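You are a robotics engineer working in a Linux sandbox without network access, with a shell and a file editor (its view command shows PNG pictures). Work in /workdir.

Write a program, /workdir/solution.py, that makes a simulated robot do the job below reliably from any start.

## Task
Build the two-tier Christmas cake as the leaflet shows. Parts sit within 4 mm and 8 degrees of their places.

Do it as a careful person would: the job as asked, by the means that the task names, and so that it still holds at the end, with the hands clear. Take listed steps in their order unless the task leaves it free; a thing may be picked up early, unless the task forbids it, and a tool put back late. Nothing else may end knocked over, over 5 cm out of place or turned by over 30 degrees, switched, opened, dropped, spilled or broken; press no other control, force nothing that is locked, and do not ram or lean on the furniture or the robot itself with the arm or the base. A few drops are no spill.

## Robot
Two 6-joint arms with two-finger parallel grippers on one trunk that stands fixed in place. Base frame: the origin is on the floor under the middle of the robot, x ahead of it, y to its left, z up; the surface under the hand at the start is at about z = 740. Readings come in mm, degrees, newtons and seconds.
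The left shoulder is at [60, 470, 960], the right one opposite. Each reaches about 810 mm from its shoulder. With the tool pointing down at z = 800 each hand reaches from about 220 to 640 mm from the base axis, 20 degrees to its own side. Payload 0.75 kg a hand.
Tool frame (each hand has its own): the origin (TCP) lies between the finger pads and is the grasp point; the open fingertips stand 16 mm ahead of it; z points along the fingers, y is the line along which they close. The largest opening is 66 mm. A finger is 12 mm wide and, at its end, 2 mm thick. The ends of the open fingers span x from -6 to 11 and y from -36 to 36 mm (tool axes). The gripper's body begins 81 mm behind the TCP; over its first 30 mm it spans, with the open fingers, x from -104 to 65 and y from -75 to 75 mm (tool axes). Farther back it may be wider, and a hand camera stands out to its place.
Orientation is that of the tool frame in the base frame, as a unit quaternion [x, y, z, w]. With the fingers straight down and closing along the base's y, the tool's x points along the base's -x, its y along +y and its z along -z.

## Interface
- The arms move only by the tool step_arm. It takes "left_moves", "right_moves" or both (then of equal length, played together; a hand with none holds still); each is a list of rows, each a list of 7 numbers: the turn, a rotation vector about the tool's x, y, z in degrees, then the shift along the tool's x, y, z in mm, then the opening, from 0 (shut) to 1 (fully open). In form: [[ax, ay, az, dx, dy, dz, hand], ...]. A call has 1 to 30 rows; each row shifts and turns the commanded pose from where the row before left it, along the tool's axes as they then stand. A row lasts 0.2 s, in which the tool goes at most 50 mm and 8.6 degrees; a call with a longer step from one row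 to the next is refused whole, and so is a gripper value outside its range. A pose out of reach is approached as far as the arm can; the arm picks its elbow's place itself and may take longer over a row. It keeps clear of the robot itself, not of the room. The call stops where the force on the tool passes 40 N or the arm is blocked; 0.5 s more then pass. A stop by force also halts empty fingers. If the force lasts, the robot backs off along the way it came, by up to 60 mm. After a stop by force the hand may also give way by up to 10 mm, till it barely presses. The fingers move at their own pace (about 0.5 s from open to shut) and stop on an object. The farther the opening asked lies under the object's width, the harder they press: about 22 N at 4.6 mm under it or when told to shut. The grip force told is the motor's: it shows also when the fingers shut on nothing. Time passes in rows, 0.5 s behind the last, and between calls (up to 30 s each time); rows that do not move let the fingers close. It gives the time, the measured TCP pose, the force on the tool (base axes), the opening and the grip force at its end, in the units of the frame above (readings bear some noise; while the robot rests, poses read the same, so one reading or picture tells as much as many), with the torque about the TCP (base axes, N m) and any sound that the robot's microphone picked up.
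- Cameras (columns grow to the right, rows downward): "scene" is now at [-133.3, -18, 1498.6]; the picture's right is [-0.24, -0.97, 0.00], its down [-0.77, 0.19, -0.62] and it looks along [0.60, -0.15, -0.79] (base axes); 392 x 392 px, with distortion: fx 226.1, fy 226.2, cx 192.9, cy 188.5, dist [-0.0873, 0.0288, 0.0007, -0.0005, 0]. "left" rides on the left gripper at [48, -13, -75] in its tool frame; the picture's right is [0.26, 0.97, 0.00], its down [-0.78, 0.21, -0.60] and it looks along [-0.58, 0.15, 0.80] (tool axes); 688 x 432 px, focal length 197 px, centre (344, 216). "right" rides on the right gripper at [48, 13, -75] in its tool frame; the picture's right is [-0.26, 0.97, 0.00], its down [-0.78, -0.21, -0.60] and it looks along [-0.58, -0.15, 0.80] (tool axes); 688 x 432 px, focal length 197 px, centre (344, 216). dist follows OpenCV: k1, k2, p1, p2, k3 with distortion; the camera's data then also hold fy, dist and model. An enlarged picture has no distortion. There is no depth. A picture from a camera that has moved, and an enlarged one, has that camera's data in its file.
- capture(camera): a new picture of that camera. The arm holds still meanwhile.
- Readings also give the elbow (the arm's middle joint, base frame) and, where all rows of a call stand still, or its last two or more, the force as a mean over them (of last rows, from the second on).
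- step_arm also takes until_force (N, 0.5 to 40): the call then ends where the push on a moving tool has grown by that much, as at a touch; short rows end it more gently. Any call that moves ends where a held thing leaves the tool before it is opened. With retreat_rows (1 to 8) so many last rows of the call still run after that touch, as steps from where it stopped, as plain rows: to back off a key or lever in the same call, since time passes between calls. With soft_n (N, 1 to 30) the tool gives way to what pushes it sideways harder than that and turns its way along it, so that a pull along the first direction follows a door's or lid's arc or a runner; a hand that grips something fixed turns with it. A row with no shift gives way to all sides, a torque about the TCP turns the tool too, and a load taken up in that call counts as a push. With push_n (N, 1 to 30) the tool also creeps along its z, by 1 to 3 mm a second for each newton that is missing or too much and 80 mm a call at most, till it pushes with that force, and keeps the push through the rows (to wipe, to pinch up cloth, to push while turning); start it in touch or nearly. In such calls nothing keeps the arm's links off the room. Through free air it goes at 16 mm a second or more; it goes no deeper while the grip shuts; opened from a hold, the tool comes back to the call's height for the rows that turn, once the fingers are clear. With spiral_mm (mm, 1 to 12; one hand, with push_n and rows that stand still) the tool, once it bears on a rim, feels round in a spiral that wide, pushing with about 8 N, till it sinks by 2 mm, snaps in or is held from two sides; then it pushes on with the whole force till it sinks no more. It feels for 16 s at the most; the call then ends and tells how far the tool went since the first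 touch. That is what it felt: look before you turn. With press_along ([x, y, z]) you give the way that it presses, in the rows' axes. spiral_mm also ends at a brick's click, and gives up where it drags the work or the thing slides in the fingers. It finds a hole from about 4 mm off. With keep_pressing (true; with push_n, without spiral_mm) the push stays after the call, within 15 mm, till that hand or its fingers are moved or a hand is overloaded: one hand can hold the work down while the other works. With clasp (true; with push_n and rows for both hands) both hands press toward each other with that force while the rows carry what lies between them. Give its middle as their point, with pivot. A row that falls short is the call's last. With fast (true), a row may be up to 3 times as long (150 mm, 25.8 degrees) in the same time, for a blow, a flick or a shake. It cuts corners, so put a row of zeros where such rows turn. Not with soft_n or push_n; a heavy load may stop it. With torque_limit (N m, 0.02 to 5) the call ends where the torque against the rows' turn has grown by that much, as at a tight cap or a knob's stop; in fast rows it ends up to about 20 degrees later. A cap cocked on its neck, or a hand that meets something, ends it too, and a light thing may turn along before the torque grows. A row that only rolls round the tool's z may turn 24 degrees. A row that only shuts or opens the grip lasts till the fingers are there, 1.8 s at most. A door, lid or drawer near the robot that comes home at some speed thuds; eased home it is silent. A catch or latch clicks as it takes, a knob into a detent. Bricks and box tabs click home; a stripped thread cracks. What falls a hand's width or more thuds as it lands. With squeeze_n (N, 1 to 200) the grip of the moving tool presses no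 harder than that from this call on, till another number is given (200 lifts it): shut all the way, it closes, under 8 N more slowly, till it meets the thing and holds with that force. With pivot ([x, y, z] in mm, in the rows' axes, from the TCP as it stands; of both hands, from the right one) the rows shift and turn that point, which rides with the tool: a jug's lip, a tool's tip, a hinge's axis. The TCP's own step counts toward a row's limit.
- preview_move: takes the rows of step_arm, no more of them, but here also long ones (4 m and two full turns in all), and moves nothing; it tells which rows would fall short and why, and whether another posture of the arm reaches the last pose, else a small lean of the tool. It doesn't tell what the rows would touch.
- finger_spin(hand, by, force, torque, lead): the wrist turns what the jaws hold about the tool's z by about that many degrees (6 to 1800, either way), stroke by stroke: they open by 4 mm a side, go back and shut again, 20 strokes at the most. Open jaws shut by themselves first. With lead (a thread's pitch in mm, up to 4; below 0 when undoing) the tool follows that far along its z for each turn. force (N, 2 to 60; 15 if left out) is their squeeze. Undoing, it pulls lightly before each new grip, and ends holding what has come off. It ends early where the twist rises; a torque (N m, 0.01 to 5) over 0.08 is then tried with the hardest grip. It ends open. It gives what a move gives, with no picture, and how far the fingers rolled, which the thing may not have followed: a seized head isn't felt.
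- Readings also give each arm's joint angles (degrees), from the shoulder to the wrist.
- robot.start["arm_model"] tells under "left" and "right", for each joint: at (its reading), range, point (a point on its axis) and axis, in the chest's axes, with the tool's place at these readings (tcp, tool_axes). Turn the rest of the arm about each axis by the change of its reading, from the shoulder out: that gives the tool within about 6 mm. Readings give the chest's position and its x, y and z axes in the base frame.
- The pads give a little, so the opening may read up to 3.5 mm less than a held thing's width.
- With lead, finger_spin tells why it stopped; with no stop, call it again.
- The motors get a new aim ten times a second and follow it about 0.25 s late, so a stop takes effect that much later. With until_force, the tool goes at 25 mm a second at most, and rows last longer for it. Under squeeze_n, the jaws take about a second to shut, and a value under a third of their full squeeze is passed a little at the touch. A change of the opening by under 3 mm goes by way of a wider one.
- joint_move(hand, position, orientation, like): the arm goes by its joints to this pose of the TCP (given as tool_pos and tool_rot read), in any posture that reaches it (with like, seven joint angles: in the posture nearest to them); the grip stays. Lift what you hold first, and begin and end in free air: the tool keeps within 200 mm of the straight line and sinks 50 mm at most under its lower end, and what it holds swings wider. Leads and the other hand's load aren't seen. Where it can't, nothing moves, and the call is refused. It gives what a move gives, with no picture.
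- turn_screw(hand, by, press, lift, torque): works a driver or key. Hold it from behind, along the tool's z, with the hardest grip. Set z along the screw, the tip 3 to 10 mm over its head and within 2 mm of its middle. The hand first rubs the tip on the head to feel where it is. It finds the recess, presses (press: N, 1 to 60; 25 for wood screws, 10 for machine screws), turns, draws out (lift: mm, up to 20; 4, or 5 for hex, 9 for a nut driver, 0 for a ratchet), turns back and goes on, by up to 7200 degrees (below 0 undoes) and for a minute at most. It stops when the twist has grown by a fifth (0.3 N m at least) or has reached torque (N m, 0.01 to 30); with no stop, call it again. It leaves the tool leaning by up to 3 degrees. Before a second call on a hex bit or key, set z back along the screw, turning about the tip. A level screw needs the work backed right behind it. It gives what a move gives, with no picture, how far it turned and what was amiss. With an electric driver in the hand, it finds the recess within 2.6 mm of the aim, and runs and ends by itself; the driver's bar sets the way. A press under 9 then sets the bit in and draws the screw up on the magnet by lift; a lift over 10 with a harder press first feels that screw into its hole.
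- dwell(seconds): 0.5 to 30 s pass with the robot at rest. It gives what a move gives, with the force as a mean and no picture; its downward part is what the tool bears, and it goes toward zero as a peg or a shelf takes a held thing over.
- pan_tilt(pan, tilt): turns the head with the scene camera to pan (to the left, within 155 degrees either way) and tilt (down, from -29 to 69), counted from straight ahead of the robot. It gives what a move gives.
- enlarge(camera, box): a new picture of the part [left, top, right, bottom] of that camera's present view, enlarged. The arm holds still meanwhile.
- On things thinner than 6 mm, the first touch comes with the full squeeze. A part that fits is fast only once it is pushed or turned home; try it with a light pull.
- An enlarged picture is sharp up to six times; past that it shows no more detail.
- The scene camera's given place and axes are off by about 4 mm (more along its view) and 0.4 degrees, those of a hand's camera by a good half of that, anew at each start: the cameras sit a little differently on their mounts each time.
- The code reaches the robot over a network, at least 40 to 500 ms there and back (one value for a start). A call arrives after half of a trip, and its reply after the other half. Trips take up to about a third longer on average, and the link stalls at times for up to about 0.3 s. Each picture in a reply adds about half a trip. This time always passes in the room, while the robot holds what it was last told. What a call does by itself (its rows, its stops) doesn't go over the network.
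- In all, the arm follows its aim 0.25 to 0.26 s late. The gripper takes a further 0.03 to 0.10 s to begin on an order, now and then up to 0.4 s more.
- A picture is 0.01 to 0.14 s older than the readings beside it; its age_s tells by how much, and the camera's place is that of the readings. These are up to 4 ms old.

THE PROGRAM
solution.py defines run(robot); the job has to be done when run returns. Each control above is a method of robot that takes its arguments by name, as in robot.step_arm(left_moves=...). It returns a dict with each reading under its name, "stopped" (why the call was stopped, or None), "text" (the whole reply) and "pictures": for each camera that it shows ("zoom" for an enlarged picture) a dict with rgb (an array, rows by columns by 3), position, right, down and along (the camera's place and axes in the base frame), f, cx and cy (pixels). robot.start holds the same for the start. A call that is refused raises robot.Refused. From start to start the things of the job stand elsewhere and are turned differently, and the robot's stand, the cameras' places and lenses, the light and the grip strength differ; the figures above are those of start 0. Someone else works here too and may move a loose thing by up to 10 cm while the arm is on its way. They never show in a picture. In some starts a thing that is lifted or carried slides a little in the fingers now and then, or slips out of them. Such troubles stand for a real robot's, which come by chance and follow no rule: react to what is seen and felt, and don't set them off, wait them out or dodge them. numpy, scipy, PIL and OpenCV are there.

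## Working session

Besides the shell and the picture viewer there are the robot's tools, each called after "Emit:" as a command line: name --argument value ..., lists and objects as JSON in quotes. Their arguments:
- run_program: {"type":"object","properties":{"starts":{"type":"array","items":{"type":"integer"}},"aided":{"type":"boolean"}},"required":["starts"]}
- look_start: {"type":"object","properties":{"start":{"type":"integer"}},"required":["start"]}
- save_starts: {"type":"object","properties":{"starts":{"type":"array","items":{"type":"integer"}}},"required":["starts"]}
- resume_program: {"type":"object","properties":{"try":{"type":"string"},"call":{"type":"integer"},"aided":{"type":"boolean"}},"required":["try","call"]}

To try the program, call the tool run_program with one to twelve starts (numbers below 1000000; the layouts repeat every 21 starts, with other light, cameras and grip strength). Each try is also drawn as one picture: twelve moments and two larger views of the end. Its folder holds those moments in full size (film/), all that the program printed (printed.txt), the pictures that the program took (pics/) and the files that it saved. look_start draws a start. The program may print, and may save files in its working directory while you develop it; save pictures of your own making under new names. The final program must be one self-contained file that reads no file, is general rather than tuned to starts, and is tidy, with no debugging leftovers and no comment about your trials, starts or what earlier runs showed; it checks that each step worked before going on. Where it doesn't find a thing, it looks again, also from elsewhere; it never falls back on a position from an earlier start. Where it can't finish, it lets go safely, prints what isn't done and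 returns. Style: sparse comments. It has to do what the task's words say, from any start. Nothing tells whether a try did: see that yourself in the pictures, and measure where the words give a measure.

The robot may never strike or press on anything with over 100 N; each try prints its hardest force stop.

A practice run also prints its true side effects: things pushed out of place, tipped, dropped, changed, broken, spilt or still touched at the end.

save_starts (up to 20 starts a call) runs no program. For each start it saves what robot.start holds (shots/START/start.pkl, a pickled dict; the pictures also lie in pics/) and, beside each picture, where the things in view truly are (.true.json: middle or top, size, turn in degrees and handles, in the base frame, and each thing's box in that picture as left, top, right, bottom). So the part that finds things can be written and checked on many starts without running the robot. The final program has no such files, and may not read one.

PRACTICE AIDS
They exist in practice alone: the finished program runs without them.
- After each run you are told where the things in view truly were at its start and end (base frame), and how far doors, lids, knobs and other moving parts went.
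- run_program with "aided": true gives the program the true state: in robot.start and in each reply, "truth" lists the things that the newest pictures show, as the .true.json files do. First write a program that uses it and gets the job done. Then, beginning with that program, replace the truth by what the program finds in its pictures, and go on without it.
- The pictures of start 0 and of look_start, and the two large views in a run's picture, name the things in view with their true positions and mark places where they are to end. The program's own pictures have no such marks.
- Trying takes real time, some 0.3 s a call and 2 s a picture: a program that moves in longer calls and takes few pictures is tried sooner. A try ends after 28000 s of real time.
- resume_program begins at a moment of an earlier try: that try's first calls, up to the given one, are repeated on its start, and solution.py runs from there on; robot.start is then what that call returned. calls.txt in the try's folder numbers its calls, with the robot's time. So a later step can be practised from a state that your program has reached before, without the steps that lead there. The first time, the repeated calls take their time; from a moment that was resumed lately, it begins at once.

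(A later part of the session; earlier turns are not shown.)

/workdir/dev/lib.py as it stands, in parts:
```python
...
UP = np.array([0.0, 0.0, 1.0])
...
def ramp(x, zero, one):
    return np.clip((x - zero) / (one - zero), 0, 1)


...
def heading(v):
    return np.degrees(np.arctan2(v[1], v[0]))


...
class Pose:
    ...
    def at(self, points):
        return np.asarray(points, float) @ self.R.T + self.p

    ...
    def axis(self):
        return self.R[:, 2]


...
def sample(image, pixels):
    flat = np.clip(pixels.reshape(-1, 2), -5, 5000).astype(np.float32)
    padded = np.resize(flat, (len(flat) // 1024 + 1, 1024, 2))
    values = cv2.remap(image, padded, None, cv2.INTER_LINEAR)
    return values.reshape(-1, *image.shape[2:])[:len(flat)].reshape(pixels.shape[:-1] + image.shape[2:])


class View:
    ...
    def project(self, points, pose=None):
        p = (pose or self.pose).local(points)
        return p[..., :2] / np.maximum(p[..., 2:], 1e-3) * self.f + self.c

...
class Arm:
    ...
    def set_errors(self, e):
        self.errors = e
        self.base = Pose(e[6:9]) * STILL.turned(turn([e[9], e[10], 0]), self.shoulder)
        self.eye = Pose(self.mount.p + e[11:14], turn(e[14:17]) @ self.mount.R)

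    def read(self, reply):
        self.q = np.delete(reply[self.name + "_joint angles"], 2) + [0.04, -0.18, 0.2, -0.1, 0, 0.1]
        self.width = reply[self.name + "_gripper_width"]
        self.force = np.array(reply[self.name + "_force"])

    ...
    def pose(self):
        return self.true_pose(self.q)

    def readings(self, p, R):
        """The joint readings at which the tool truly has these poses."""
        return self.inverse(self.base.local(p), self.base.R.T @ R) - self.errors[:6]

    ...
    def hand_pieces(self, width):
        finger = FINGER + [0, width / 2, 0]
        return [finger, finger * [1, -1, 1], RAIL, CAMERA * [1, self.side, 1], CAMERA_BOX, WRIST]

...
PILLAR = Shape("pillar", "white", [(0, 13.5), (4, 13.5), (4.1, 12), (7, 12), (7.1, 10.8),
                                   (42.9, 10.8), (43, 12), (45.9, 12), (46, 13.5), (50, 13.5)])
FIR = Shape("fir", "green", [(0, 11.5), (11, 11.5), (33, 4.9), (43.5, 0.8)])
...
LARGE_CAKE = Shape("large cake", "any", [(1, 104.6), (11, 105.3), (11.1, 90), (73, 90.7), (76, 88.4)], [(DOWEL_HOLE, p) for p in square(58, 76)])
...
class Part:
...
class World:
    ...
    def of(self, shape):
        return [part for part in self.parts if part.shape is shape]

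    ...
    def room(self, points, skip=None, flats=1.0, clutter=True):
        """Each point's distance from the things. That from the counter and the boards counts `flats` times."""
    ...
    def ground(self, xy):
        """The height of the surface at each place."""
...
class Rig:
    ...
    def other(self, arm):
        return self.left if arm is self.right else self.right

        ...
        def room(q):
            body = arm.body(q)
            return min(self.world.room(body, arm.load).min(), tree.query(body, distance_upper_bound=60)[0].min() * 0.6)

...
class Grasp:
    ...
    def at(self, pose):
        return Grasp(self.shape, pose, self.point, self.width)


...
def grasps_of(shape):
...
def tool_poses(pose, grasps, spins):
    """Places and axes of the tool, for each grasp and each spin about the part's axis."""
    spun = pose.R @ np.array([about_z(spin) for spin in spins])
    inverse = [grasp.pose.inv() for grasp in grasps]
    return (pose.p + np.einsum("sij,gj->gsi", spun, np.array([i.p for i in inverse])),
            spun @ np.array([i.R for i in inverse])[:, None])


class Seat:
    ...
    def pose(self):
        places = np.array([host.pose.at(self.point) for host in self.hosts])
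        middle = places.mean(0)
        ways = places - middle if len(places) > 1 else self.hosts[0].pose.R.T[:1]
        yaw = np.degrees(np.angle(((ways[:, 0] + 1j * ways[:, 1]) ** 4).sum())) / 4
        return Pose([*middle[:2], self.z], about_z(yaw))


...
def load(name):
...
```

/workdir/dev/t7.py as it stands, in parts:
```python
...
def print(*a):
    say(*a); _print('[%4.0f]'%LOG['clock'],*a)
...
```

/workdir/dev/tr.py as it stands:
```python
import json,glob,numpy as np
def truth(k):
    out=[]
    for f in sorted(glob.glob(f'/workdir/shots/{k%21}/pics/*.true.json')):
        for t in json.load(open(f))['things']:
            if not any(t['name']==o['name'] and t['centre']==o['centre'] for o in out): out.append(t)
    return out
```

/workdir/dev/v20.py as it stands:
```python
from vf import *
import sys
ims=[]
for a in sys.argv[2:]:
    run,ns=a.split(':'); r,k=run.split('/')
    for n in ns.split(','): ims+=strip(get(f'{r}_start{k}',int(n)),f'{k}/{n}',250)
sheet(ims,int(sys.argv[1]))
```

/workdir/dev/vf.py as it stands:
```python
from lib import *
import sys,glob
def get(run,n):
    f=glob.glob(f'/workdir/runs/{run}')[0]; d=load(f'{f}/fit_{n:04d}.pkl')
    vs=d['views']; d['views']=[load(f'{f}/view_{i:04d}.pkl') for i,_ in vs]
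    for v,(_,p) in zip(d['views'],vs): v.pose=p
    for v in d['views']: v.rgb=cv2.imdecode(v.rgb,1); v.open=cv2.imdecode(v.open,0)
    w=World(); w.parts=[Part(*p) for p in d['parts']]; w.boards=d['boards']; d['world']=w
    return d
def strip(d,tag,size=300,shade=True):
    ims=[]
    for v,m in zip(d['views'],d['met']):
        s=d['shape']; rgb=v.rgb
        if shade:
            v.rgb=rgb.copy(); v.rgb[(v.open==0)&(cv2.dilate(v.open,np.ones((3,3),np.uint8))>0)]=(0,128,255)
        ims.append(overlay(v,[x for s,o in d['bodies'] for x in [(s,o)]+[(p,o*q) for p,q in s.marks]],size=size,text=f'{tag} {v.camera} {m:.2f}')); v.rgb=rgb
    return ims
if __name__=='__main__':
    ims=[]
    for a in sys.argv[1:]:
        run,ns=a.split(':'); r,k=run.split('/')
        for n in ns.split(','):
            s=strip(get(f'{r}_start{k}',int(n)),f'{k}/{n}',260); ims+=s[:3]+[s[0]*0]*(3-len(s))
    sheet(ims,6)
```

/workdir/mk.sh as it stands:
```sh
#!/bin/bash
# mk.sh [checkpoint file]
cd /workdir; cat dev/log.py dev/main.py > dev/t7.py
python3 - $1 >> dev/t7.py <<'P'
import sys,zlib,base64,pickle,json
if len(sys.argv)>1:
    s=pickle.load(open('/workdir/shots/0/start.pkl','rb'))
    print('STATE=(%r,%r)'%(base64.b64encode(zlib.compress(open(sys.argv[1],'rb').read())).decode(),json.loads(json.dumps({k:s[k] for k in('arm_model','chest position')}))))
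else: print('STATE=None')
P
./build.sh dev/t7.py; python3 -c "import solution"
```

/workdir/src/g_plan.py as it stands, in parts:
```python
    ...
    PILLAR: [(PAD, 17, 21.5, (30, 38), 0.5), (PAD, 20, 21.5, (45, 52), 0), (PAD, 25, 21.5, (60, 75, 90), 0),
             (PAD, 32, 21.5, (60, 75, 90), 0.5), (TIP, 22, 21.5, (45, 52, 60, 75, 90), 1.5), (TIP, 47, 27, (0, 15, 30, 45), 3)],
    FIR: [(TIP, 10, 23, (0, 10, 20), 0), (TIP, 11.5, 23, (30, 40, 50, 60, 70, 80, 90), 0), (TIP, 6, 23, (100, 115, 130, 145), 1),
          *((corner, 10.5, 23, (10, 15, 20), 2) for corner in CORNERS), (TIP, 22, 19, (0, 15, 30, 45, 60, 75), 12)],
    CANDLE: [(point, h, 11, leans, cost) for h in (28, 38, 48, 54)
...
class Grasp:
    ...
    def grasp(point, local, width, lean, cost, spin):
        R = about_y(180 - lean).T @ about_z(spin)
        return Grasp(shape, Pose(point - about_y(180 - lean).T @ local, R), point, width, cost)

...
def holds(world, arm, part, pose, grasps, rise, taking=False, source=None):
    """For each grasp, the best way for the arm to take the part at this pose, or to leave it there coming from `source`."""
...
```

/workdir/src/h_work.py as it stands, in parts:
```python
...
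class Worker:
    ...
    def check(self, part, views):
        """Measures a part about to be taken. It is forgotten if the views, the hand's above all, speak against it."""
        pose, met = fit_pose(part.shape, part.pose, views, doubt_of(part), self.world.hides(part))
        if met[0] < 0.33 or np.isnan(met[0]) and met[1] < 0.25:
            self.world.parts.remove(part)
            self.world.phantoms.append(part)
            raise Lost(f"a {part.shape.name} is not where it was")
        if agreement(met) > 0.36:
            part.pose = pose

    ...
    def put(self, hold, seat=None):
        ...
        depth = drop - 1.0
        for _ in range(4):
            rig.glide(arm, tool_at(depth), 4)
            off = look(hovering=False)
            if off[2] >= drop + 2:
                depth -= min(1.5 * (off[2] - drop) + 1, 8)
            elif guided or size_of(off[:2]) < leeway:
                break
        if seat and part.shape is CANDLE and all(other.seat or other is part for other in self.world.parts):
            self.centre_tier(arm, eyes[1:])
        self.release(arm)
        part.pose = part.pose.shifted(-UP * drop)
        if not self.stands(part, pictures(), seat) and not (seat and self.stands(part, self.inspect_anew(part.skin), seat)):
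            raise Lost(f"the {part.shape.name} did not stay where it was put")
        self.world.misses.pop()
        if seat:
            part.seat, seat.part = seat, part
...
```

```bash
cd /workdir/dev; cat tier.py; python3 tier.py 025_start26 > /tmp/a.txt & python3 tier.py 025_start35 > /tmp/b.txt; wait; cut -c1-150 /tmp/a.txt | awk 'NR%2==0'| head -40; echo; cut -c1-150 /tmp/b.txt | awk 'NR%2==0' | head -40
```

```text
from vf import *
import re,sys
run=sys.argv[1]; log=open(f'../runs/{run}/log.txt').read().split('\n'); on=False; last=None
for i,l in enumerate(log):
    if 'stands' in l and 'tier plate' in l: on=True
    if on and re.search(r'\] put SEAT',l): print(' '.join(l.split()))
    m=re.search(r'st (\d+) (\[.*?\])',l)
    if on and m and m.group(2).count(',')==2 and not re.search(r'st \d+ \[.*,.*,',log[i-1]):
        d=get(run,int(m.group(1))); w=d['world']; B=dict((s,p) for s,p in d['bodies']); V=d['views']
        w.parts.insert(0,Part(LARGE_CAKE,B[LARGE_CAKE])); H=lambda s:w.hides([p for p in w.parts if p.shape is s][0])
        lo,ml=fit_motion([(LARGE_CAKE,B[LARGE_CAKE],H(LARGE_CAKE))],V,[2,2,.2,.05,.05,1],B[LARGE_CAKE].p)
        up,mu=fit_motion([(PLATE,B[PLATE],H(PLATE))],V,[2,2,.5,.05,.05,1],B[PLATE].p)
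        g=[x for x in log[i-3:i] if 'glide' in x or 'set_grip' in x]
        print('  ',l[:6],(up.at(B[PLATE].p)-lo.at(B[LARGE_CAKE].p))[:2].round(1),ml,mu,' '.join(g[-1].split()[1:-4])[:70] if g else '')
   [ 887] [-0.3  0.6] [nan nan 0.8] [0.9   nan 0.78] 879] glide right miss [-0.8 0.4 -4.3] force [ 6.7 4.6 -2.8]
   [ 900] [-1.5  0.3] [1.    nan 0.83] [0.84  nan 0.76] 900] glide right miss [ 1.1 0.1 -0. ] force [ 2.1 1.3 -3. ]
   [ 910] [-1.7  0.6] [ nan  nan 0.81] [0.96 0.84 0.78] 910] glide right miss [1.1 0.8 2.4] force [ 4.4 2.4 -2.3]
[ 955] put SEAT right h10 lean14 az38 c9.8 at [ 608. -173. 885.]
   [ 979] [-1.2  0.4] [ nan 0.99 0.79] [ nan 0.75 0.75] 979] glide right miss [-0.2 -1.4 2.9] force [-4.9 -2.8 -1.4]
   [ 993] [-1.2  0.4] [ nan 0.99 0.79] [ nan 0.74 0.78] 993] glide right miss [ 1.4 -0.1 8. ] force [-1.1 -0.8 1. ]
   [1006] [-1.2  0.3] [ nan 0.97 0.78] [ nan 0.75 0.76] glide right miss [-1.1 -1.2 -2.4] force [-2.7 -1.3 -1.7]
   [1015] [-1.2  0.5] [ nan 0.99 0.81] [ nan 0.74 0.76] glide right miss [-0.8 -1. 2.4] force [8.8 4. 1.3]
   [1028] [-1.2  0.5] [ nan 0.96 0.78] [0.96 0.63 0.72] set_grip
   [1148] [-1.6  1.3] [0.67 0.97 0.84] [0.79 0.66 0.68] glide right miss [ 0.9 -2.7 -1.2] force [10.8 3. 1.4]
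   [1162] [-1.7  1.2] [0.71 0.97 0.83] [0.8  0.67 0.7 ] glide right miss [-0.5 -0.5 3.8] force [-3.5 -0.3 -0.6]
   [1173] [-2.3  1.6] [0.83 0.97 0.82] [0.86 0.65 0.74] glide right miss [-0.2 -0.4 -0. ] force [ 0.3 -1. -0.1]
[1218] put SEAT left h11 lean68 az-49 c5.6 at [ 527. -167. 875.]
   [1246] [-1.4  1.1] [0.4  0.8  0.79] [0.58 0.73 0.64] glide left miss [-1.2 0.9 -4.8] force [-0.8 3.2 -0.6]
   [1262] [-1.7  0.9] [0.43 0.79 0.78] [0.63 0.75 0.54] glide left miss [1.9 0.2 5.1] force [ 1.1 -6. -2. ]
   [1276] [-2.3  0.7] [ nan 0.79 0.79] [0.42 0.71 0.65] glide left miss [-2.6 -0.8 -0.6] force [-0.3 3.3 -0.5]
   [1286] [-1.4  0.7] [ nan 0.79 0.79] [0.71 0.81 0.62] glide left miss [-1.9 -2.5 4.6] force [-0.4 6. 2.4]
[1392] put SEAT right h11 lean19 az40 c1.4 at [ 520. -249. 875.]
   [1418] [-2.5  1.5] [0.87 0.75 0.78] [0.7  0.72 0.66] glide right miss [-0.1 -2.3 -1.1] force [ 1.5 -0.1 0. ]
   [1431] [-2.5  2.1] [0.88 0.75 0.77] [0.42 0.66 0.59] glide right miss [ 1.5 -0.8 -3.7] force [6. 3.5 0.5]
   [1445] [-2.   0.5] [0.85 0.77 0.75] [0.7  0.61 0.62] set_grip
   [1496] [-1.5  0.5] [ nan  nan 0.77] [0.96 0.72 0.59] glide right miss [ 0.7 -1.7 -2.1] force [6. 2.2 1.7]
   [1509] [-1.7  0.5] [ nan  nan 0.76] [0.89 0.65 0.59] glide right miss [ 0.5 -0.1 -0. ] force [-7.9 -4.1 -2.8]
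   [1520] [-1.8  0.5] [ nan  nan 0.84] [ nan 0.72 0.53] glide right miss [ 1. -0.6 0. ] force [-2.1 -1. 0.4]
[1562] put SEAT right h48 lean15 az43 c0.0 at [ 580. -229. 904.]
   [1587] [-1.7  0.4] [ nan  nan 0.76] [0.8  0.82 0.59] glide right miss [ 1.4 1.9 -2.3] force [12. 6.2 3.8]
   [1602] [-1.7  0.4] [0.82  nan 0.77] [0.77 0.78 0.61] glide right miss [ 1. -1. 3.6] force [-10.6 -5.5 -4.2]
   [1614] [-1.6  0.4] [0.75  nan 0.83] [0.87 0.71 0.58] glide right miss [1. 0.1 1.2] force [6.6 2.8 1.2]
[1652] put SEAT right h48 lean15 az40 c0.0 at [ 546. -190. 904.]
   [1674] [-2.6  0.7] [0.89  nan 0.91] [0.81 0.72 0.58] glide right miss [ 1.4 -1.1 -0.2] force [7.4 5.2 3. ]
   [1688] [-2.5  0.8] [0.88  nan 0.87] [0.73 0.73 0.58] glide right miss [ 0.8 0.7 -0.1] force [4.7 2.9 1.4]
   [1701] [-2.7  0.7] [0.87  nan 0.86] [0.8  0.76 0.59] glide right miss [-0.5 -0.6 4.4] force [-2.7 -1.4 -1.1]
   [1715] [-3.1  0.4] [0.86  nan 0.85] [0.79 0.76 0.59] set_grip
   [1768] [-2.6  0.1] [ nan  nan 0.74] [0.55 0.71 0.62] glide right miss [-0.9 -2.2 -3.5] force [-1.5 -0.3 -1.1]
   [1785] [-2.4 -0.1] [ nan  nan 0.75] [0.58 0.64 0.64] glide right miss [ 0.2 0.1 -1.2] force [-1.2 -1.1 -1.1]
   [1798] [-2.2 -0. ] [ nan  nan 0.78] [0.58 0.63 0.6 ] glide right miss [ 0.7 -0.3 -0.4] force [-1.8 0.5 -1.5]
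   [1837] [-1.6  0. ] [ nan  nan 0.78] [1.   0.67 0.56] 

   [ 868] [-0.6 -1.7] [ nan  nan 0.88] [0.93  nan 0.74] 859] glide right miss [-1.4 1.3 -4.9] force [-3.5 -2.1 -5. ]
   [ 880] [-0.5 -1.8] [ nan  nan 0.83] [0.93  nan 0.75] 880] glide right miss [-1.3 1.5 -1.5] force [-7.5 -5. -3.8]
   [ 890] [-0.9 -2.7] [ nan  nan 0.85] [0.97  nan 0.69] 890] glide right miss [-2.5 -0.5 -5.1] force [-2.1 -2.2 -4.5]
   [ 904] [-0.7 -2.6] [ nan  nan 0.82] [0.94 0.77 0.75] 901] glide right miss [-0.9 -1.1 4.2] force [ 0.8 -0.4 -0.4]
   [ 964] [-0.7 -2.7] [ nan 0.74 0.84] [1.   0.81 0.78] 956] glide right miss [-2. -0. 1.5] force [-4. -1.9 -1.3]
   [ 976] [-0.5 -2.5] [ nan 0.76 0.84] [ nan 0.79 0.76] 976] glide right miss [-0.8 0.6 4.7] force [-10.2 -4.1 -2.4]
   [ 989] [-0.6 -2.6] [ nan 0.76 0.83] [0.97 0.72 0.72] 986] set_grip
   [1053] [-1.  -2.1] [0.86 0.72 0.82] [0.83 0.63 0.7 ] glide right miss [0.6 1.6 3. ] force [-5. -0.5 -0.5]
   [1067] [-0.8 -2.1] [0.89 0.74 0.81] [0.83 0.59 0.67] glide right miss [-0.3 1. -4.6] force [10.4 0.2 0.2]
   [1077] [-1.1 -2. ] [0.89 0.75 0.76] [0.79 0.61 0.68] glide right miss [ 0.3 -0.1 4. ] force [-6.9 -1.3 -1.8]
   [1091] [-0.9 -1.8] [0.76 0.63 0.82] [0.89 0.6  0.68] set_grip
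[1264] put SEAT right h12 lean29 az40 c1.4 at [ 512. -313. 875.]
   [1293] [-1.  -1.4] [0.8  0.59 0.65] [0.71 0.4  0.66] glide right miss [1.3 1.6 2.4] force [ 2.9 0.6 -0.2]
   [1306] [ 1.  -1.8] [0.87 0.65 0.53] [0.8  0.44 0.67] glide right miss [-2.4 0.1 -0.6] force [-1.9 -0.4 -2.1]
   [1322] [ 0.8 -1.7] [0.79 0.64 0.61] [0.82 0.42 0.8 ] set_grip
   [1378] [-1.1 -2.5] [ nan  nan 0.93] [0.95 0.58 0.56] glide right miss [-1.8 0.2 -2.6] force [-5.3 -2.5 -2.3]
   [1391] [-1.2 -2.8] [ nan  nan 0.94] [0.96 0.57 0.6 ] glide right miss [-1.7 -0.2 0.7] force [3.4 1.4 0.4]
   [1403] [-1.8 -2.9] [ nan  nan 0.82] [0.92 0.53 0.61] glide right miss [-1.7 0.4 0.9] force [-6.6 -3.1 -2.7]
[1440] put SEAT right h47 lean14 az49 c0.1 at [ 572. -297. 904.]
   [1466] [-1.6 -2.5] [0.75  nan 0.94] [0.76 0.68 0.63] glide right miss [-0.2 0.7 2.1] force [8. 2.6 2.9]
   [1481] [-1.6 -2.6] [0.74  nan 0.89] [0.74 0.64 0.59] glide right miss [-1.3 0.7 -0.4] force [-1.4 -0.1 -1.3]
   [1497] [-1.5 -2.6] [0.7   nan 0.79] [0.83 0.69 0.62] set_grip
   [1546] [-2.1 -2.3] [0.81  nan 0.93] [0.54  nan 0.58] glide right miss [-1. 0.8 -0.6] force [-4.8 -1.9 -3.9]
   [1561] [-2.1 -2.3] [0.78  nan 0.91] [0.55  nan 0.59] glide right miss [-2.6 0. -1.9] force [-4.8 -1.3 -3.1]
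   [1576] [-1.4 -3. ] [ nan  nan 0.87] [0.65 0.07 0.57] glide right miss [-1.4 -0.5 0. ] force [-5.5 -2.5 -4.3]
   [1592] [-2.2 -2.3] [0.68  nan 0.82] [0.65 0.46 0.64] set_grip
   [1646] [-1.7 -2.7] [ nan  nan 0.92] [0.82 0.57 0.55] glide right miss [0.3 0. 2.8] force [4.2 1.8 2.3]
   [1661] [-1.7 -2.7] [ nan  nan 0.94] [0.78 0.62 0.6 ] glide right miss [-1.3 0. -0.1] force [4.4 1. 1.5]
   [1675] [-3.9 -3.2] [ nan  nan 0.79] [0.58 0.52 0.48] glide right miss [-1.9 -0. 0.8] force [-4.6 -0.5 -3. ]
   [1718] [-1.5 -2.6] [nan nan 0.8] [1.   0.53 0.61] 
```

```bash
cd /workdir/dev; grep -n -E "JOINT_LOW|UPPER_ARM *[,=]" ../src/a_core.py | head -4; sed -n 290,325p ../src/a_core.py; ls ../runs/025_start76/world_* ../runs/025_start33/world_*; cat > ur.py <<'E'
from sim import *
import lib
def wload(f):
    d=load(f); w=d['world']; w.misses=[]; w.phantoms=[]
    for p in w.parts: p.seat=None
    rig=Rig(types.SimpleNamespace(start=st),w)
    for a,b in zip(rig.arms,d['arms']): a.set_errors(b.errors)
    return w,rig
if __name__=='__main__':
  for f,shape in (('76/world_3',FIR),('33/world_4',PILLAR)):
    w,rig=wload(f'../runs/025_start{f}.pkl'); p=max(w.of(shape),key=lambda p:p.pose.p[0]); print(p.pose.p,p.tilt,[(b.p.round(),round(heading(b.R[:,0]))) for b in w.boards])
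    for arm in rig.arms:
        for g in grasps_of(shape):
            P,R=tool_poses(p.pose,[g],np.arange(0,360,3)); q=arm.readings(P[0],R[0]); ok=np.isfinite(q).all(1)
            if ok.any():
                i=np.nanargmax(q[:,2]); hand=arm.hand_pieces(g.wide); T=Pose(P[0,i],R[0,i])
                print(arm.name,'h%.0f l%.0f'%(g.height,np.degrees(np.arctan2(-g.pose.axis[0],-g.pose.axis[2]))),'q',q[i].round(),'room',np.array([w.room(T.at(h),p).min() for h in hand]).round(),'up',arm.readings(T.p+UP*30,T.R)[2].round())
E
python3 ur.py
```

```text
180:UPPER_ARM, ELBOW_OFFSET, FOREARM, HAND = 300.0, 60.0, 300.0, 199.5
182:JOINT_LOW = np.array([-170, -100, 17, -168, 3, -172.0])
245:        upper, crank = np.hypot(UPPER_ARM, ELBOW_OFFSET), np.arctan2(ELBOW_OFFSET, UPPER_ARM)
270:        return q if np.all(q > JOINT_LOW) and np.all(q < JOINT_HIGH) else None
    def edges(self, q):
        """How far the aim must lie below and above the joints at q for them to move: sag and friction."""
        elbow, wrist, _ = self.links(q)
        lever = size_of((elbow - self.shoulder)[:2]) * np.sign(q[1] + 11) + size_of((wrist - self.shoulder)[:2])
        middle = np.array([0.1, -0.0024 * lever, -0.27, -0.15, -0.17, 0.2])
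        half = np.array([0.14, 0.68 + 0.0008 * abs(lever), 0.44, 0.16, 0.27, 0.2])
        return np.array([middle - half, middle + half]) + self.learnt

    def aims_for(self, path):
        """Aims that draw the joints along the path in spite of sag and friction."""
        low, high = self.edges(self.q)
        slack = np.clip((self.aim - self.q - low) / np.maximum(high - low, 0.05), 0, 1)
        aims, before = [], self.q
        for q in path:
            slack = np.clip(slack + (q - before) / 0.1, 0, 1)
            low, high = self.edges(q)
            aims.append(q + low + slack * (high - low))
            before = q
        return aims, slack

    def learn(self, rate):
        """Takes the miss of the last free move into the edges."""
        if self.last_run is not None:
            goal, slack = self.last_run
            miss = np.clip(goal - self.q, -0.5, 0.5) * rate
            self.learnt = np.clip(self.learnt + [miss * (1 - 0.6 * slack), miss * (0.4 + 0.6 * slack)], -1.2, 1.2)
            self.last_run = None

    def rows_through(self, aims):
        rows, before = [], self.forward(self.aim)
        for aim in aims:
            pose = self.forward(aim)
            step = before.inv() * pose
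            rows.append([*map(float, turn_of(step.R)), *map(float, step.p), float(self.grip)])
            before, self.aim = pose, aim
        return rows
../runs/025_start33/world_1.pkl
../runs/025_start33/world_10.pkl
../runs/025_start33/world_11.pkl
../runs/025_start33/world_2.pkl
../runs/025_start33/world_3.pkl
../runs/025_start33/world_4.pkl
../runs/025_start33/world_5.pkl
../runs/025_start33/world_6.pkl
../runs/025_start33/world_7.pkl
../runs/025_start33/world_8.pkl
../runs/025_start33/world_9.pkl
../runs/025_start76/world_1.pkl
../runs/025_start76/world_10.pkl
../runs/025_start76/world_2.pkl
../runs/025_start76/world_3.pkl
../runs/025_start76/world_4.pkl
../runs/025_start76/world_5.pkl
../runs/025_start76/world_6.pkl
../runs/025_start76/world_7.pkl
../runs/025_start76/world_8.pkl
../runs/025_start76/world_9.pkl
[662.77  27.74 740.08] 0.05051909237621356 [(array([500.,  78., 740.]), 0), (array([ 509., -450.,  740.]), 15)]
left h11 l50 q [35. 75. 33.  1. 25. -2.] room [ 3. -7. 30.  4. 30. 30.] up 35.0
left h12 l-50 q [  35.   73.   37.    1.   22. -182.] room [ -8.   0.  30.  30. -17.  30.] up 39.0
left h11 l60 q [35. 71. 46. -1.  5. -0.] room [ -3.  -8.  25. -13.  30.  30.] up 49.0
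left h12 l-60 q [  35.   71.   48.   -3.    3. -177.] room [ -9.  -6.  18.  30. -28.  14.] up 51.0
left h12 l70 q [  35.   72.   52. -178.   16.  178.] room [-10. -11.   6. -18.  30.  14.] up 55.0
left h12 l-70 q [  35.   73.   52. -178.   17.   -2.] room [-14. -14.  -2.  30. -54.  -8.] up 56.0
left h12 l80 q [  35.   76.   52. -178.   30.  178.] room [-17. -18. -14. -30.  30.  -7.] up 56.0
left h12 l-80 q [  35.   77.   51. -178.   30.   -2.] room [-18. -16. -15.  30. -80. -17.] up 56.0
left h12 l90 q [  35.   81.   47. -178.   41.  178.] room [-17. -17. -18. -46.  30. -20.] up 53.0
left h12 l-90 q [  35.   83.   45. -178.   41.   -2.] room [ -19.  -19.  -23.   26. -103.  -32.] up 52.0
left h6 l100 q [  35.   92.   33. -178.   47.  178.] room [-29. -29. -39. -67.   1. -68.] up 43.0
left h6 l-100 q [  35.   96.   27. -178.   45.   -2.] room [ -36.  -36.  -49.    4. -129.  -76.] up 40.0
left h22 l-45 q [  35.   76.   26.    1.   35. -182.] room [ 1. 11. 30. 30.  4. 30.] up 29.0
left h22 l60 q [35. 70. 47. -0.  5. -0.] room [ 6.  0. 30. -3. 30. 30.] up 50.0
left h22 l-60 q [  35.   69.   49.   -2.    4. -179.] room [ -1.   3.  28.  30. -18.  24.] up 52.0
left h22 l75 q [  35.   72.   54. -178.   23.  178.] room [ -4.  -4.   6. -16.  30.  14.] up 57.0
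left h22 l-75 q [  35.   73.   54. -178.   24.   -2.] room [ -9.  -9.  -1.  30. -57.  -8.] up 57.0
right h12 l70 q [  40.   83.   28. -146.    2.  143.] room [-11.  -8.   6. -16.  30. -18.] up 35.0
right h12 l-70 q [  40.   83.   29. -163.    3.  -20.] room [ -9. -14.  -2.  30. -54. -30.] up 36.0
right h12 l80 q [  40.   86.   30. -178.   15.  174.] room [-18.  -9. -14. -30.  21. -30.] up 37.0
right h12 l-80 q [  40.   87.   28. -178.   16.   -6.] room [-10. -18. -15.  30. -80. -34.] up 37.0
right h22 l-60 q [  40.   84.   19.   -3.   17. -180.] room [  3.  -1.  17.  30. -17.  -4.] up 27.0
right h22 l75 q [  40.   82.   33. -176.    9.  172.] room [ -4.  -4.   6. -16.  30. -25.] up 39.0
right h22 l-75 q [  40.   82.   33. -176.   10.   -7.] room [ -8.  -9.  -1.  30. -57. -34.] up 39.0
[671.86   2.92 740.6 ] 0.033274193294377356 [(array([446.,  78., 740.]), 0), (array([ 429., -426.,  740.]), -2)]
left h25 l60 q [39. 80. 26. -9. 15.  9.] room [17. 16. 30. -2. 30. 30.] up 31.0
left h25 l-60 q [  39.   79.   29.  -11.   12. -170.] room [ 12.  17.  30.  30. -16.  26.] up 34.0
left h25 l75 q [  39.   79.   38. -173.   13.  173.] room [ 16.   1.   8. -16.  30.  16.] up 43.0
left h25 l-75 q [  39.   80.   38. -174.   13.   -7.] room [ -0.  12.   1.  30. -54.  -5.] up 43.0
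left h25 l90 q [  39.   88.   31. -178.   29.  177.] room [  1.  -9. -16. -33.  30. -18.] up 40.0
left h25 l-90 q [  39.   89.   29. -178.   29.   -3.] room [-14.  -5. -17.  30. -89. -18.] up 38.0
left h32 l60 q [39. 79. 27. -9. 15.  9.] room [24. 21. 30.  5. 30. 30.] up 31.0
left h32 l-60 q [  39.   78.   31.  -11.   13. -170.] room [ 18.  24.  30.  30. -13.  30.] up 34.0
left h32 l75 q [  39.   78.   39. -173.   13.  173.] room [ 23.   7.  15. -13.  30.  23.] up 44.0
left h32 l-75 q [  39.   78.   40. -174.   14.   -7.] room [  1.  19.   8.  30. -47.   2.] up 44.0
left h32 l90 q [  39.   86.   34. -179.   30.  177.] room [  8.  -6. -13. -26.  30. -18.] up 41.0
left h32 l-90 q [  39.   88.   31. -178.   29.   -3.] room [ -9.   2. -16.  30. -82. -11.] up 40.0
left h22 l60 q [ 39.  78.  30. -11.  13.  10.] room [16. 15. 30. -2. 30. 30.] up 34.0
left h22 l-60 q [  39.   77.   33.  -13.   10. -168.] room [ 11.  16.  29.  30. -18.  24.] up 37.0
left h22 l75 q [  39.   78.   41. -174.   14.  174.] room [ 15.  -1.   7. -15.  30.  14.] up 45.0
left h22 l-75 q [  39.   79.   41. -175.   15.   -6.] room [ -2.  10.  -1.  30. -56.  -8.] up 45.0
left h22 l90 q [  39.   86.   34. -179.   31.  178.] room [ -1. -11. -16. -35.  30. -17.] up 42.0
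left h22 l-90 q [  39.   88.   32. -179.   31.   -3.] room [-16.  -8. -16.  30. -92. -21.] up 40.0
right h25 l60 q [37. 84. 18.  6. 19. -7.] room [16. -4.  4.  4. 30. -3.] up 25.0
right h25 l-60 q [ 37.  82.  24.   7.  15. 172.] room [ -4.  12.  12.  19. -18.  -8.] up 29.0
right h25 l75 q [  37.   81.   35.  172.   11. -172.] room [  1.  -4.   8.  -8.  30. -26.] up 40.0
right h25 l-75 q [ 37.  81.  35. 172.  12.   7.] room [ -4.  -0.   1.  20. -54. -37.] up 40.0
right h25 l90 q [  37.   90.   27.  177.   27. -178.] room [ -9.  -4. -16. -33.   4. -34.] up 36.0
right h25 l-90 q [ 37.  92.  23. 177.  26.   3.] room [ -5. -13. -17.  28. -89. -34.] up 35.0
right h32 l60 q [37. 82. 20.  6. 18. -7.] room [21. -4.  4.  7. 30. -4.] up 26.0
right h32 l-60 q [ 37.  80.  25.   8.  15. 172.] room [ -4.  18.  12.  20. -18.  -2.] up 30.0
right h32 l75 q [  37.   79.   36.  172.   11. -172.] room [  7.  -4.  12.  -1.  30. -19.] up 41.0
right h32 l-75 q [ 37.  80.  36. 172.  12.   7.] room [ -4.   1.   8.  23. -47. -35.] up 41.0
right h32 l90 q [  37.   87.   30.  177.   28. -178.] room [ -5.  -4. -13. -26.   4. -30.] up 38.0
right h32 l-90 q [ 37.  90.  27. 177.  27.   2.] room [ -4.  -9. -16.  28. -82. -37.] up 36.0
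right h22 l60 q [37. 81. 24.  7. 15. -8.] room [15. -4. 12.  6. 30. -0.] up 30.0
right h22 l-60 q [ 37.  79.  29.   9.  13. 171.] room [ -4.  11.  12.  19. -21. -10.] up 33.0
right h22 l75 q [  37.   79.   38.  173.   13. -173.] room [ -0.  -4.   7. -10.  28. -28.] up 42.0
right h22 l-75 q [ 37.  80.  38. 173.  13.   6.] room [ -4.  -2.  -1.  20. -56. -36.] up 43.0
right h22 l90 q [  37.   88.   31.  177.   29. -178.] room [-11.  -4. -16. -35.   0. -37.] up 39.0
right h22 l-90 q [ 37.  90.  27. 177.  28.   2.] room [ -8. -13. -16.  28. -92. -31.] up 37.0
```

```bash
cd /workdir/dev; sed -n 178,188p ../src/a_core.py; python3 -c "
import pickle;s=pickle.load(open('../shots/0/start.pkl','rb'));print(s['arm_model']['left']['range'], s['arm_model']['left']['at'])"; cd ..; for s in 33 37 38 28 41 22; do echo "=== $s"; grep -B7 -A0 "trying again" runs/025_start$s/log.txt | grep -v -E " st [0-9]|^--" | head -16 | cut -c1-140 | sed 's/  */ /g'; done
```

```text
# ---------------------------------------------------------------- arms

UPPER_ARM, ELBOW_OFFSET, FOREARM, HAND = 300.0, 60.0, 300.0, 199.5
OPENING = 66.0
JOINT_LOW = np.array([-170, -100, 17, -168, 3, -172.0])
JOINT_HIGH = np.array([170, 70.6, 170, 168, 123, 172.0])
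# Joint offsets, base shift, base tilt, camera shift, camera turn: how far each may be off.
ARM_DOUBT = np.array([1, 1, 1, 3, 3, 3, 3, 3, 2, 0.3, 0.3, 2.5, 2.5, 2.5, 0.25, 0.25, 0.25])


def hull_points(sections, spacing):
[[-175.0, 175.0], [-104.0, 70.0], [0.0, 0.0], [2.0, 178.0], [-175.0, 175.0], [-105.0, 126.0], [-175.0, 175.0]] [51.22, 13.14, 0.0, 75.57, 0.0, 91.94, 51.08]
=== 33
[ 539] fit 246 pillar [ 548.3 -204.5 815.8] d [1.8 0.1 0.4] rot [ 0.3 -0. -0. ] tilt 0.1 met [0.41 0.58 0.41]
[ 539] stands True pillar off [-0.1 -1.5 -0.2] tilt 0.1
[ 539] CHECKPOINT 416 seated 6
[ 539] take pillar tilt 0 left h20 lean45 az-50 c0.4 at [635. 73. 740.]
[ 549] set_grip left 41 -> 41.0
[ 553] fit 247 pillar [637.1 76.6 740.3] d [ 2.3 3.5 -0. ] rot [-0. 0. -0.] tilt 0.1 met [0.22 0.26]
[ 553] trying again: a pillar is not where it was
[ 661] fit 291 pillar [ 460.9 -129.1 817.3] d [ 0.8 -1.6 -0.3] rot [-2.3 0.9 -0. ] tilt 2.2 met [0.48 0.38 0.08]
[ 661] stands True pillar off [ 0.2 -0.2 1.3] tilt 2.2
[ 661] CHECKPOINT 506 seated 7
[ 661] trying again: no pillar can be reached
[ 707] survey [('large cake', [505, -166, 778], 0), ('tier plate', [447, -477, 770], 0), ('small cake', [307, -170, 765], 0), ('candle', [33
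[ 707] CHECKPOINT 539 seated 7
[ 707] trying again: no pillar can be reached
[ 741] survey [('large cake', [505, -166, 778], 0), ('tier plate', [446, -476, 771], 0), ('small cake', [307, -169, 765], 0), ('candle', [33
[ 741] CHECKPOINT 569 seated 7
=== 37
[ 459] fit 217 pillar [ 575.5 -127.7 818.2] d [ 0.8 2.2 -0.2] rot [-0.2 -0.9 0. ] tilt 2.0 met [0.71 0.33 0.51]
[ 459] stands True pillar off [ 1.3 -0.2 2.2] tilt 2.0
[ 459] CHECKPOINT 353 seated 5
[ 459] take pillar tilt 0 right h22 lean45 az70 c1.5 at [318. 218. 740.]
[ 468] set_grip right 33 -> 33.2
[ 476] fit 218 pillar [317.4 219.2 740.3] d [-0.6 1.5 0. ] rot [-0. -0. 0.] tilt 0.1 met [0.13 0.24]
[ 476] trying again: a pillar is not where it was
[1243] fit 612 fir [ 575.3 -210.1 871.4] d [ 1.4 0.6 -0.4] rot [-0.7 -0. -0. ] tilt 1.0 met [0.97 0.9 0.77]
[1243] stands True fir off [1. 0.5 1.4] tilt 1.0
[1243] CHECKPOINT 947 seated 12
[1243] take fir tilt 0 left h11 lean50 az0 c1.2 at [653. 143. 740.]
[1256] set_grip left 32 -> 36.5
[1263] glide left miss [ 1.4 -0.7 -1.3] force [ 5.5 -4.4 -2.6] q2 71 q4 34
[1263] fit 613 fir [653.5 143.3 740.1] d [ 0.2 -0. 0. ] rot [ 0. -0. -0.] tilt 0.0 met [0.24 nan]
[1263] trying again: a fir is not where it was
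=== 38
[1136] glide right miss [-0.9 0.7 2.1] force [-1.3 -5.6 -1.6] q2 33 q4 72
[1136] fit 459 fir [282.5 101.6 740.3] d [-0.2 -0.2 -0. ] rot [-0. -0. -0.] tilt 0.1 met [0.4 0.13]
[1140] glide right miss [-0.4 -0.6 -2. ] force [ 0.6 -1.4 -1.3] q2 34 q4 72
[1140] fit 460 fir [282.4 101.5 740.3] d [-0.3 -0.3 -0. ] rot [-0. -0. -0.] tilt 0.1 met [0.36 0.13]
[1143] glide right miss [-0.7 2. 5.7] force [ 0.1 0.9 -0.1] q2 32 q4 73
[1143] fit 461 fir [282.1 102. 740.3] d [-0.6 0.2 -0. ] rot [-0. -0. -0.] tilt 0.1 met [0.31 0.22]
[1146] set_grip right 32 -> 32.0
[1150] trying again: a fir is not where it was
=== 28
[1065] fit 448 small cake [ 314. -258.8 739.8] d [-0.3 0. -0. ] rot [ 0. -0. -0.1] tilt 0.0 met [0.86 0.58]
[1068] glide right miss [-1.2 1. 0. ] force [ 0.5 0. -1.9] q2 104 q4 80
[1068] fit 449 small cake [ 314.4 -257.5 739.8] d [ 0.5 1.3 -0. ] rot [ 0. -0. 0.7] tilt 0.0 met [0.92 0.65]
[1072] set_grip right 0 -> 64.8
[1074] fit 450 small cake (held) [ 314.5 -258.1 767.6] d [ 2.4 2.2 -0.2] rot [ 1.2 -1.7 1.1] tilt 2.1 met [0.95 0.68]
[1074] put SEAT right h39 lean-50 az-96 c1.9 at [ 526. -282. 870.]
[1079] STOPPED stopped in row 9 (right hand): the held thing left the tool; the commanded pose is now the measured one
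[1079] trying again: the right arm stopped: stopped in row 9 (right hand): the held thing left the tool; the commanded pose is now the measu
[1548] glide left miss [0.5 0.1 2.4] force [ 2.2 -1.6 -0.6] q2 66 q4 23
[1551] glide left miss [0.3 1. 0.5] force [ 5.1 -5.6 -1.7] q2 53 q4 25
[1551] fit 623 fir [603.8 24.7 740.2] d [0.2 0.1 0. ] rot [-0. 0. 0.] tilt 0.0 met [0.79 nan]
[1556] set_grip left 0 -> 21.5
[1558] fit 624 fir (held) [601.9 24.5 767.6] d [ 0.5 -0.1 1.2] rot [ 0.1 -0.3 0. ] tilt 0.5 met [0.88 nan]
[1558] put rest left h21 lean45 az-140 c0.0 at [406. 58. 758.]
[1566] STOPPED stopped in row 12 (left hand): the held thing left the tool; the commanded pose is now the measured one
[1566] trying again: the left arm stopped: stopped in row 12 (left hand): the held thing left the tool; the commanded pose is now the measur
=== 41
[1221] glide left miss [-0.5 1.9 -5. ] force [-0.9 1.9 -2.3] q2 25 q4 55
[1221] fit 547 fir (held) [ 476.5 -114.3 873.4] d [-0. 0.2 0.6] rot [-1.4 -1.1 -0. ] tilt 1.6 met [0.82 0.81 nan]
[1221] trying again: the left arm cannot reach a place
=== 22
[ 461] fit 223 pillar [590.3 -68.2 816.9] d [ 1.1 0.6 -1.3] rot [0.4 0. 0. ] tilt 0.7 met [0.68 0.71 0.37]
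[ 461] stands True pillar off [ 1.1 -0.5 0.9] tilt 0.7
[ 461] CHECKPOINT 363 seated 5
[ 461] take pillar tilt 0 right h20 lean45 az-0 c1.5 at [335. 61. 740.]
[ 474] set_grip right 41 -> 40.4
[ 485] ODD ["right hand out of reach, approached as far as the arm can: row 3 (row 3: the arm would meet the robot's body; short by 6.0 mm a
[ 485] trying again: the right arm stopped: right hand out of reach, approached as far as the arm can
```

```bash
cd /workdir; for s in 37 38 28; do echo "== $s"; grep "survey" runs/025_start$s/log.txt | python3 -c "
import sys,re
for l in sys.stdin:
    L=eval(l[l.index('survey')+7:]); print(l[:6],[(n[:3],p[:2],t) if t>8 else (n[:3],p[:2]) for n,p,t in L if n in('fir','pillar','small cake')])"; done; cd dev; python3 v20.py 4 025_start38:459,461 025_start37:218,613
```

```text
== 37
[  91] [('sma', [336, -200]), ('fir', [364, 217]), ('fir', [354, -97]), ('fir', [263, -7], 109), ('fir', [654, 143]), ('pil', [635, 189]), ('pil', [318, 218]), ('pil', [438, 22]), ('pil', [657, 65], 90)]
[ 519] [('sma', [336, -200]), ('fir', [364, 217]), ('fir', [354, -97]), ('fir', [263, -7], 109), ('fir', [653, 143]), ('pil', [635, 189]), ('pil', [656, 65], 90), ('pil', [304, 298])]
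[1305] [('fir', [263, -6], 109), ('fir', [664, 142], 109)]
== 38
[ 112] [('sma', [318, -114]), ('fir', [398, 96]), ('fir', [584, 6]), ('fir', [367, 221]), ('fir', [281, 101]), ('pil', [517, 228], 90), ('pil', [616, 127]), ('pil', [484, 148]), ('pil', [282, 22])]
[1203] [('fir', [397, 96]), ('fir', [584, 6]), ('fir', [367, 221]), ('fir', [281, 101])]
== 28
[ 112] [('sma', [315, -259]), ('fir', [366, -59]), ('fir', [431, -46]), ('fir', [310, 154]), ('fir', [604, 25]), ('pil', [276, -156]), ('pil', [534, 105]), ('pil', [351, 110]), ('pil', [458, 131], 90)]
[1131] [('fir', [366, -60]), ('fir', [310, 154]), ('fir', [603, 25]), ('sma', [310, -261]), ('fir', [506, -88])]
[1624] [('fir', [601, 23])]Traceback (most recent call last):
  File "/workdir/dev/v20.py", line 5, in <module>
    run,ns=a.split(':'); r,k=run.split('/')
                         ^^^
ValueError: not enough values to unpack (expected 2, got 1)
```

View /workdir/pics/a.png

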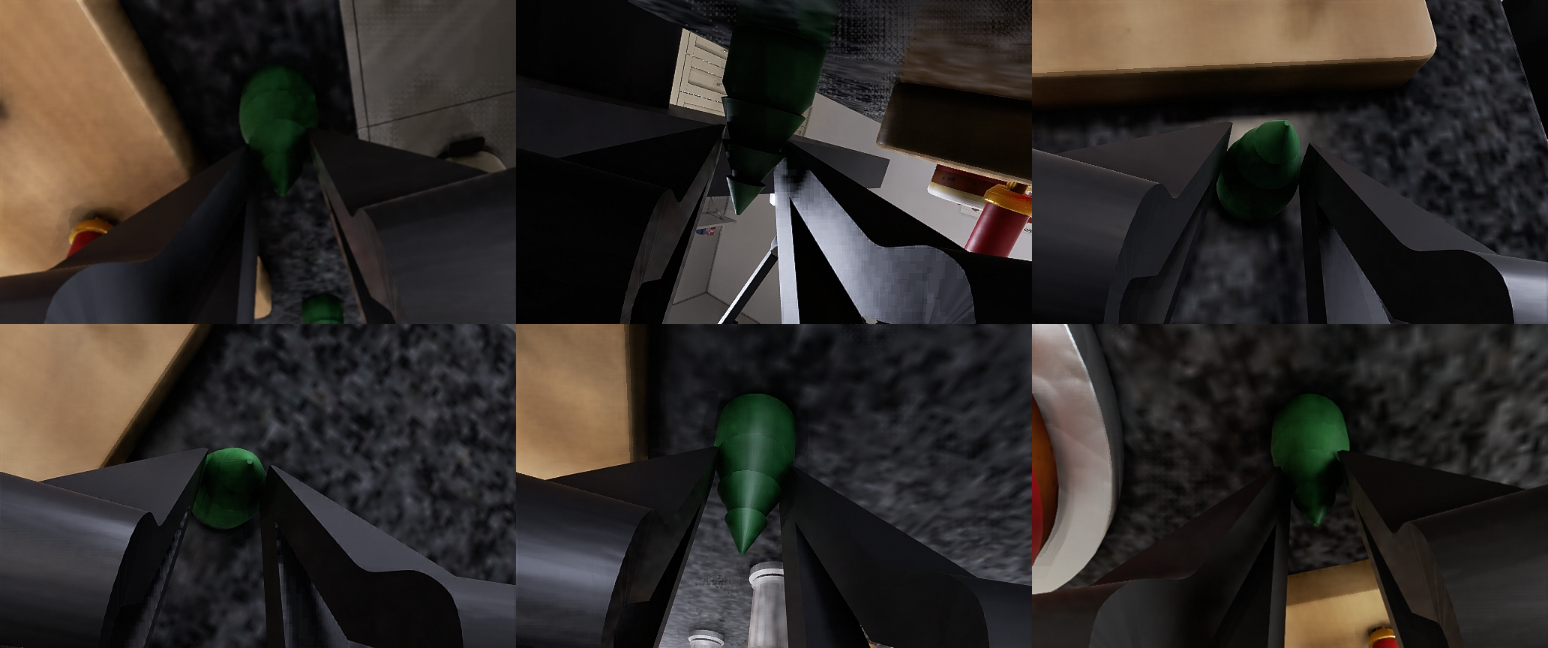

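```bash
cd /workdir/dev; python3 v20.py 4 025/38:459,461 025/37:218,613; cd ..; sed -n '/\[1243\] take/,/\[1263\] trying/p' runs/025_start37/log.txt | cut -c1-150;  sed -n '/\[1131\] survey/,/\[1624\] survey/p' runs/025_start28/log.txt | grep -E "take|put|stands" | cut -c1-110
```

```text
[1243] take fir tilt 0 left h11 lean50 az0 c1.2 at [653. 143. 740.]
[1256]   set_grip left 32 -> 36.5
[1263]   glide left miss [ 1.4 -0.7 -1.3] force [ 5.5 -4.4 -2.6] q2 71 q4 34
[1263]    fit 613 fir [653.5 143.3 740.1] d [ 0.2 -0.   0. ] rot [ 0. -0. -0.] tilt 0.0 met [0.24  nan]
[1263] trying again: a fir is not where it was
[1131] take small cake tilt 0 right h38 lean-48 az133 c0.0 at [ 310. -261.  740.]
[1159] put SEAT right h37 lean-50 az87 c3.4 at [ 526. -282.  870.]
[1239]   stands True small cake off [1.1 0.1 1.3] tilt 0.4
[1239] take fir tilt 0 right h10 lean0 az-64 c0.0 at [366. -60. 758.]
[1281] put SEAT right h10 lean-1 az-119 c6.0 at [ 569. -238.  880.]
[1332]   stands True fir off [0.7 0.6 0.9] tilt 0.3
[1332] take fir tilt 0 right h12 lean30 az10 c0.0 at [506. -88. 759.]
[1367] put SEAT right h10 lean29 az116 c1.9 at [ 571. -320.  875.]
[1426]   stands True fir off [-0.8  0.1  2.1] tilt 0.3
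[1426] take fir tilt 0 right h12 lean30 az70 c0.3 at [310. 154. 740.]
[1474] put SEAT right h11 lean30 az-45 c1.7 at [ 487. -239.  875.]
[1525]   stands True fir off [-0.4  0.9  1.6] tilt 0.6
[1525] take fir tilt 0 left h22 lean45 az-20 c0.4 at [603.  25. 740.]
[1558] put rest left h21 lean45 az-140 c0.0 at [406.  58. 758.]
```

View /workdir/pics/a.png

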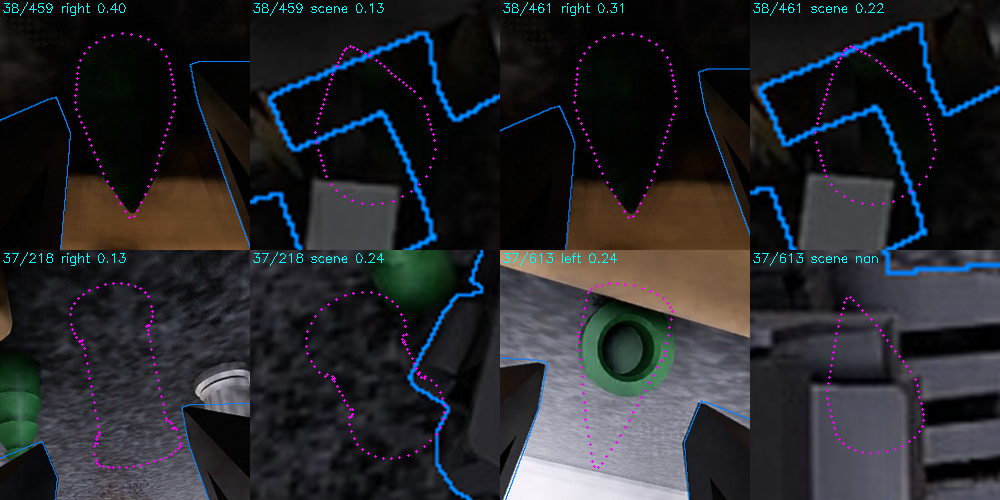

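```bash
cd /workdir; python3 - <<'E'
def sub(f,a,b):
    s=open(f).read(); assert s.count(a)==1,(f,a,s.count(a)); open(f,'w').write(s.replace(a,b))
h='src/h_work.py'
sub(h,"all(other.seat or other is part for other in self.world.parts)","len(self.world.stack) == len(self.world.parts) - 1")
sub(h,"""        if met[0] < 0.33 or np.isnan(met[0]) and met[1] < 0.25:
""","""        light = ramp(sample(views[0].soft, views[0].project(part.skin)).mean(), 8, 30)
        if met[0] < 0.33 * light or np.isnan(met[0]) and met[1] < 0.25:
""")
g='src/g_plan.py'
sub(g,"(TIP, 22, 19, (0, 15, 30, 45, 60, 75), 12)],","(TIP, 16, 22, (45, 51, 57), 8),\n          (TIP, 22, 19, (0, 15, 30, 45, 51, 57), 12), (TIP, 30, 15, (45, 51, 57), 16)],")
sub(g,"(TIP, 47, 27, (0, 15, 30, 45), 3)],","(TIP, 47, 27, (0, 15, 30, 45), 3),\n             (TIP, 36, 21.5, (52, 58), 3), (TIP, 47, 27, (52, 58, 63), 5)],")
E
./mk.sh; cd dev; cat > rm.py <<'E'
from ur import *
f,shape={'f':('76/world_3',FIR),'p':('33/world_4',PILLAR),'g':('33/world_4',FIR),'q':('76/world_3',PILLAR)}[sys.argv[1]]
w,rig=wload(f'../runs/025_start{f}.pkl'); w.parts=[w.of(LARGE_CAKE)[0]]; print(shape.name,[b.p.round() for b in w.boards])
ys=range(-60,141,20); print('   ',*['%6d'%y for y in ys])
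for x in range(610,691,10):
    line=[]
    for y in ys:
        z=w.ground(np.array([[x,y]],float))[0]; p=Part(shape,Pose([x,y,z]))
        if w.room(p.skin+UP,clutter=False).min()<0: line.append('     #'); continue
        c,h=min(((h.cost+h.grasp.cost,h.grasp.height) for arm in rig.arms for h in holds(w,arm,p,p.pose,grasps_of(shape),30,taking=True)))
        line.append('%3.0f/%2.0f'%(c,h) if np.isfinite(c) else '     -')
    print(x,*line)
E
python3 rm.py f > /tmp/a.txt & python3 rm.py p; wait; cat /tmp/a.txt; python3 - <<'E'
from vf import *
for run,n in (('025_start38',459),('025_start38',461),('025_start37',218),('025_start37',613)):
    d=get(run,n); v=d['views'][0]; print(sample(v.soft,v.project(d['pose'].at(d['shape'].skin))).mean())
E
```

```text
pillar [array([446.,  78., 740.]), array([ 429., -426.,  740.])]
       -60    -40    -20      0     20     40     60     80    100    120    140
610   3/47   6/36   2/32   2/32   2/32   2/32   2/32   1/32   1/17   1/17   1/17
620   5/47   8/47   3/32   2/32   2/32   1/20   1/20   0/20   0/20   0/20   0/20
630  10/47   4/47   4/47   3/22   1/20   1/20   0/20   0/20   0/20   0/20   0/20
640   8/47   8/47   6/47   5/36   2/20   1/20   1/20   0/20   0/20   0/20   0/20
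650   9/47      -  10/47   7/47   3/32   1/20   1/20   1/20   0/20   0/20   0/20
660  11/47      -      -      -   6/36   2/20   1/20   1/20   1/20   0/20   0/20
670      -      -      -      -   7/47   5/36   2/20   1/20   1/20   1/20   0/20
680      -      -      -      -      -   7/47   3/32   2/20   1/20   1/20   1/20
690      -      -      -      -      -      -   6/36   3/32   2/20   1/20   1/20
fir [array([500.,  78., 740.]), array([ 509., -450.,  740.])]
       -60    -40    -20      0     20     40     60     80    100    120    140
610      -      #   1/12   1/11   0/11   0/12   0/12   0/12   0/12   0/12   0/12
620      -      #   1/12   1/11   1/11   0/11   0/12   0/12   0/12   0/12   0/12
630      -      #   4/12   1/11   1/11   0/11   0/12   0/12   0/12   0/12   0/12
640      -      #   9/16   2/11   1/11   1/11   0/11   0/12   0/12   0/12   0/12
650      -      #      #      #      #      #      #      #      #      #      #
660      -      -      -      -  18/30  17/30  17/30  15/22  13/22  13/22  12/22
670      -      -      -      -      -  18/22  13/22  12/16  11/16   9/12   2/12
680      -      -      -      -      -      -  17/22  11/16   6/11   2/12   1/12
690      -      -      -      -      -      -  23/30  14/22   4/11   2/11   1/12
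8.682577
7.68446
48.36904
100.783295
```

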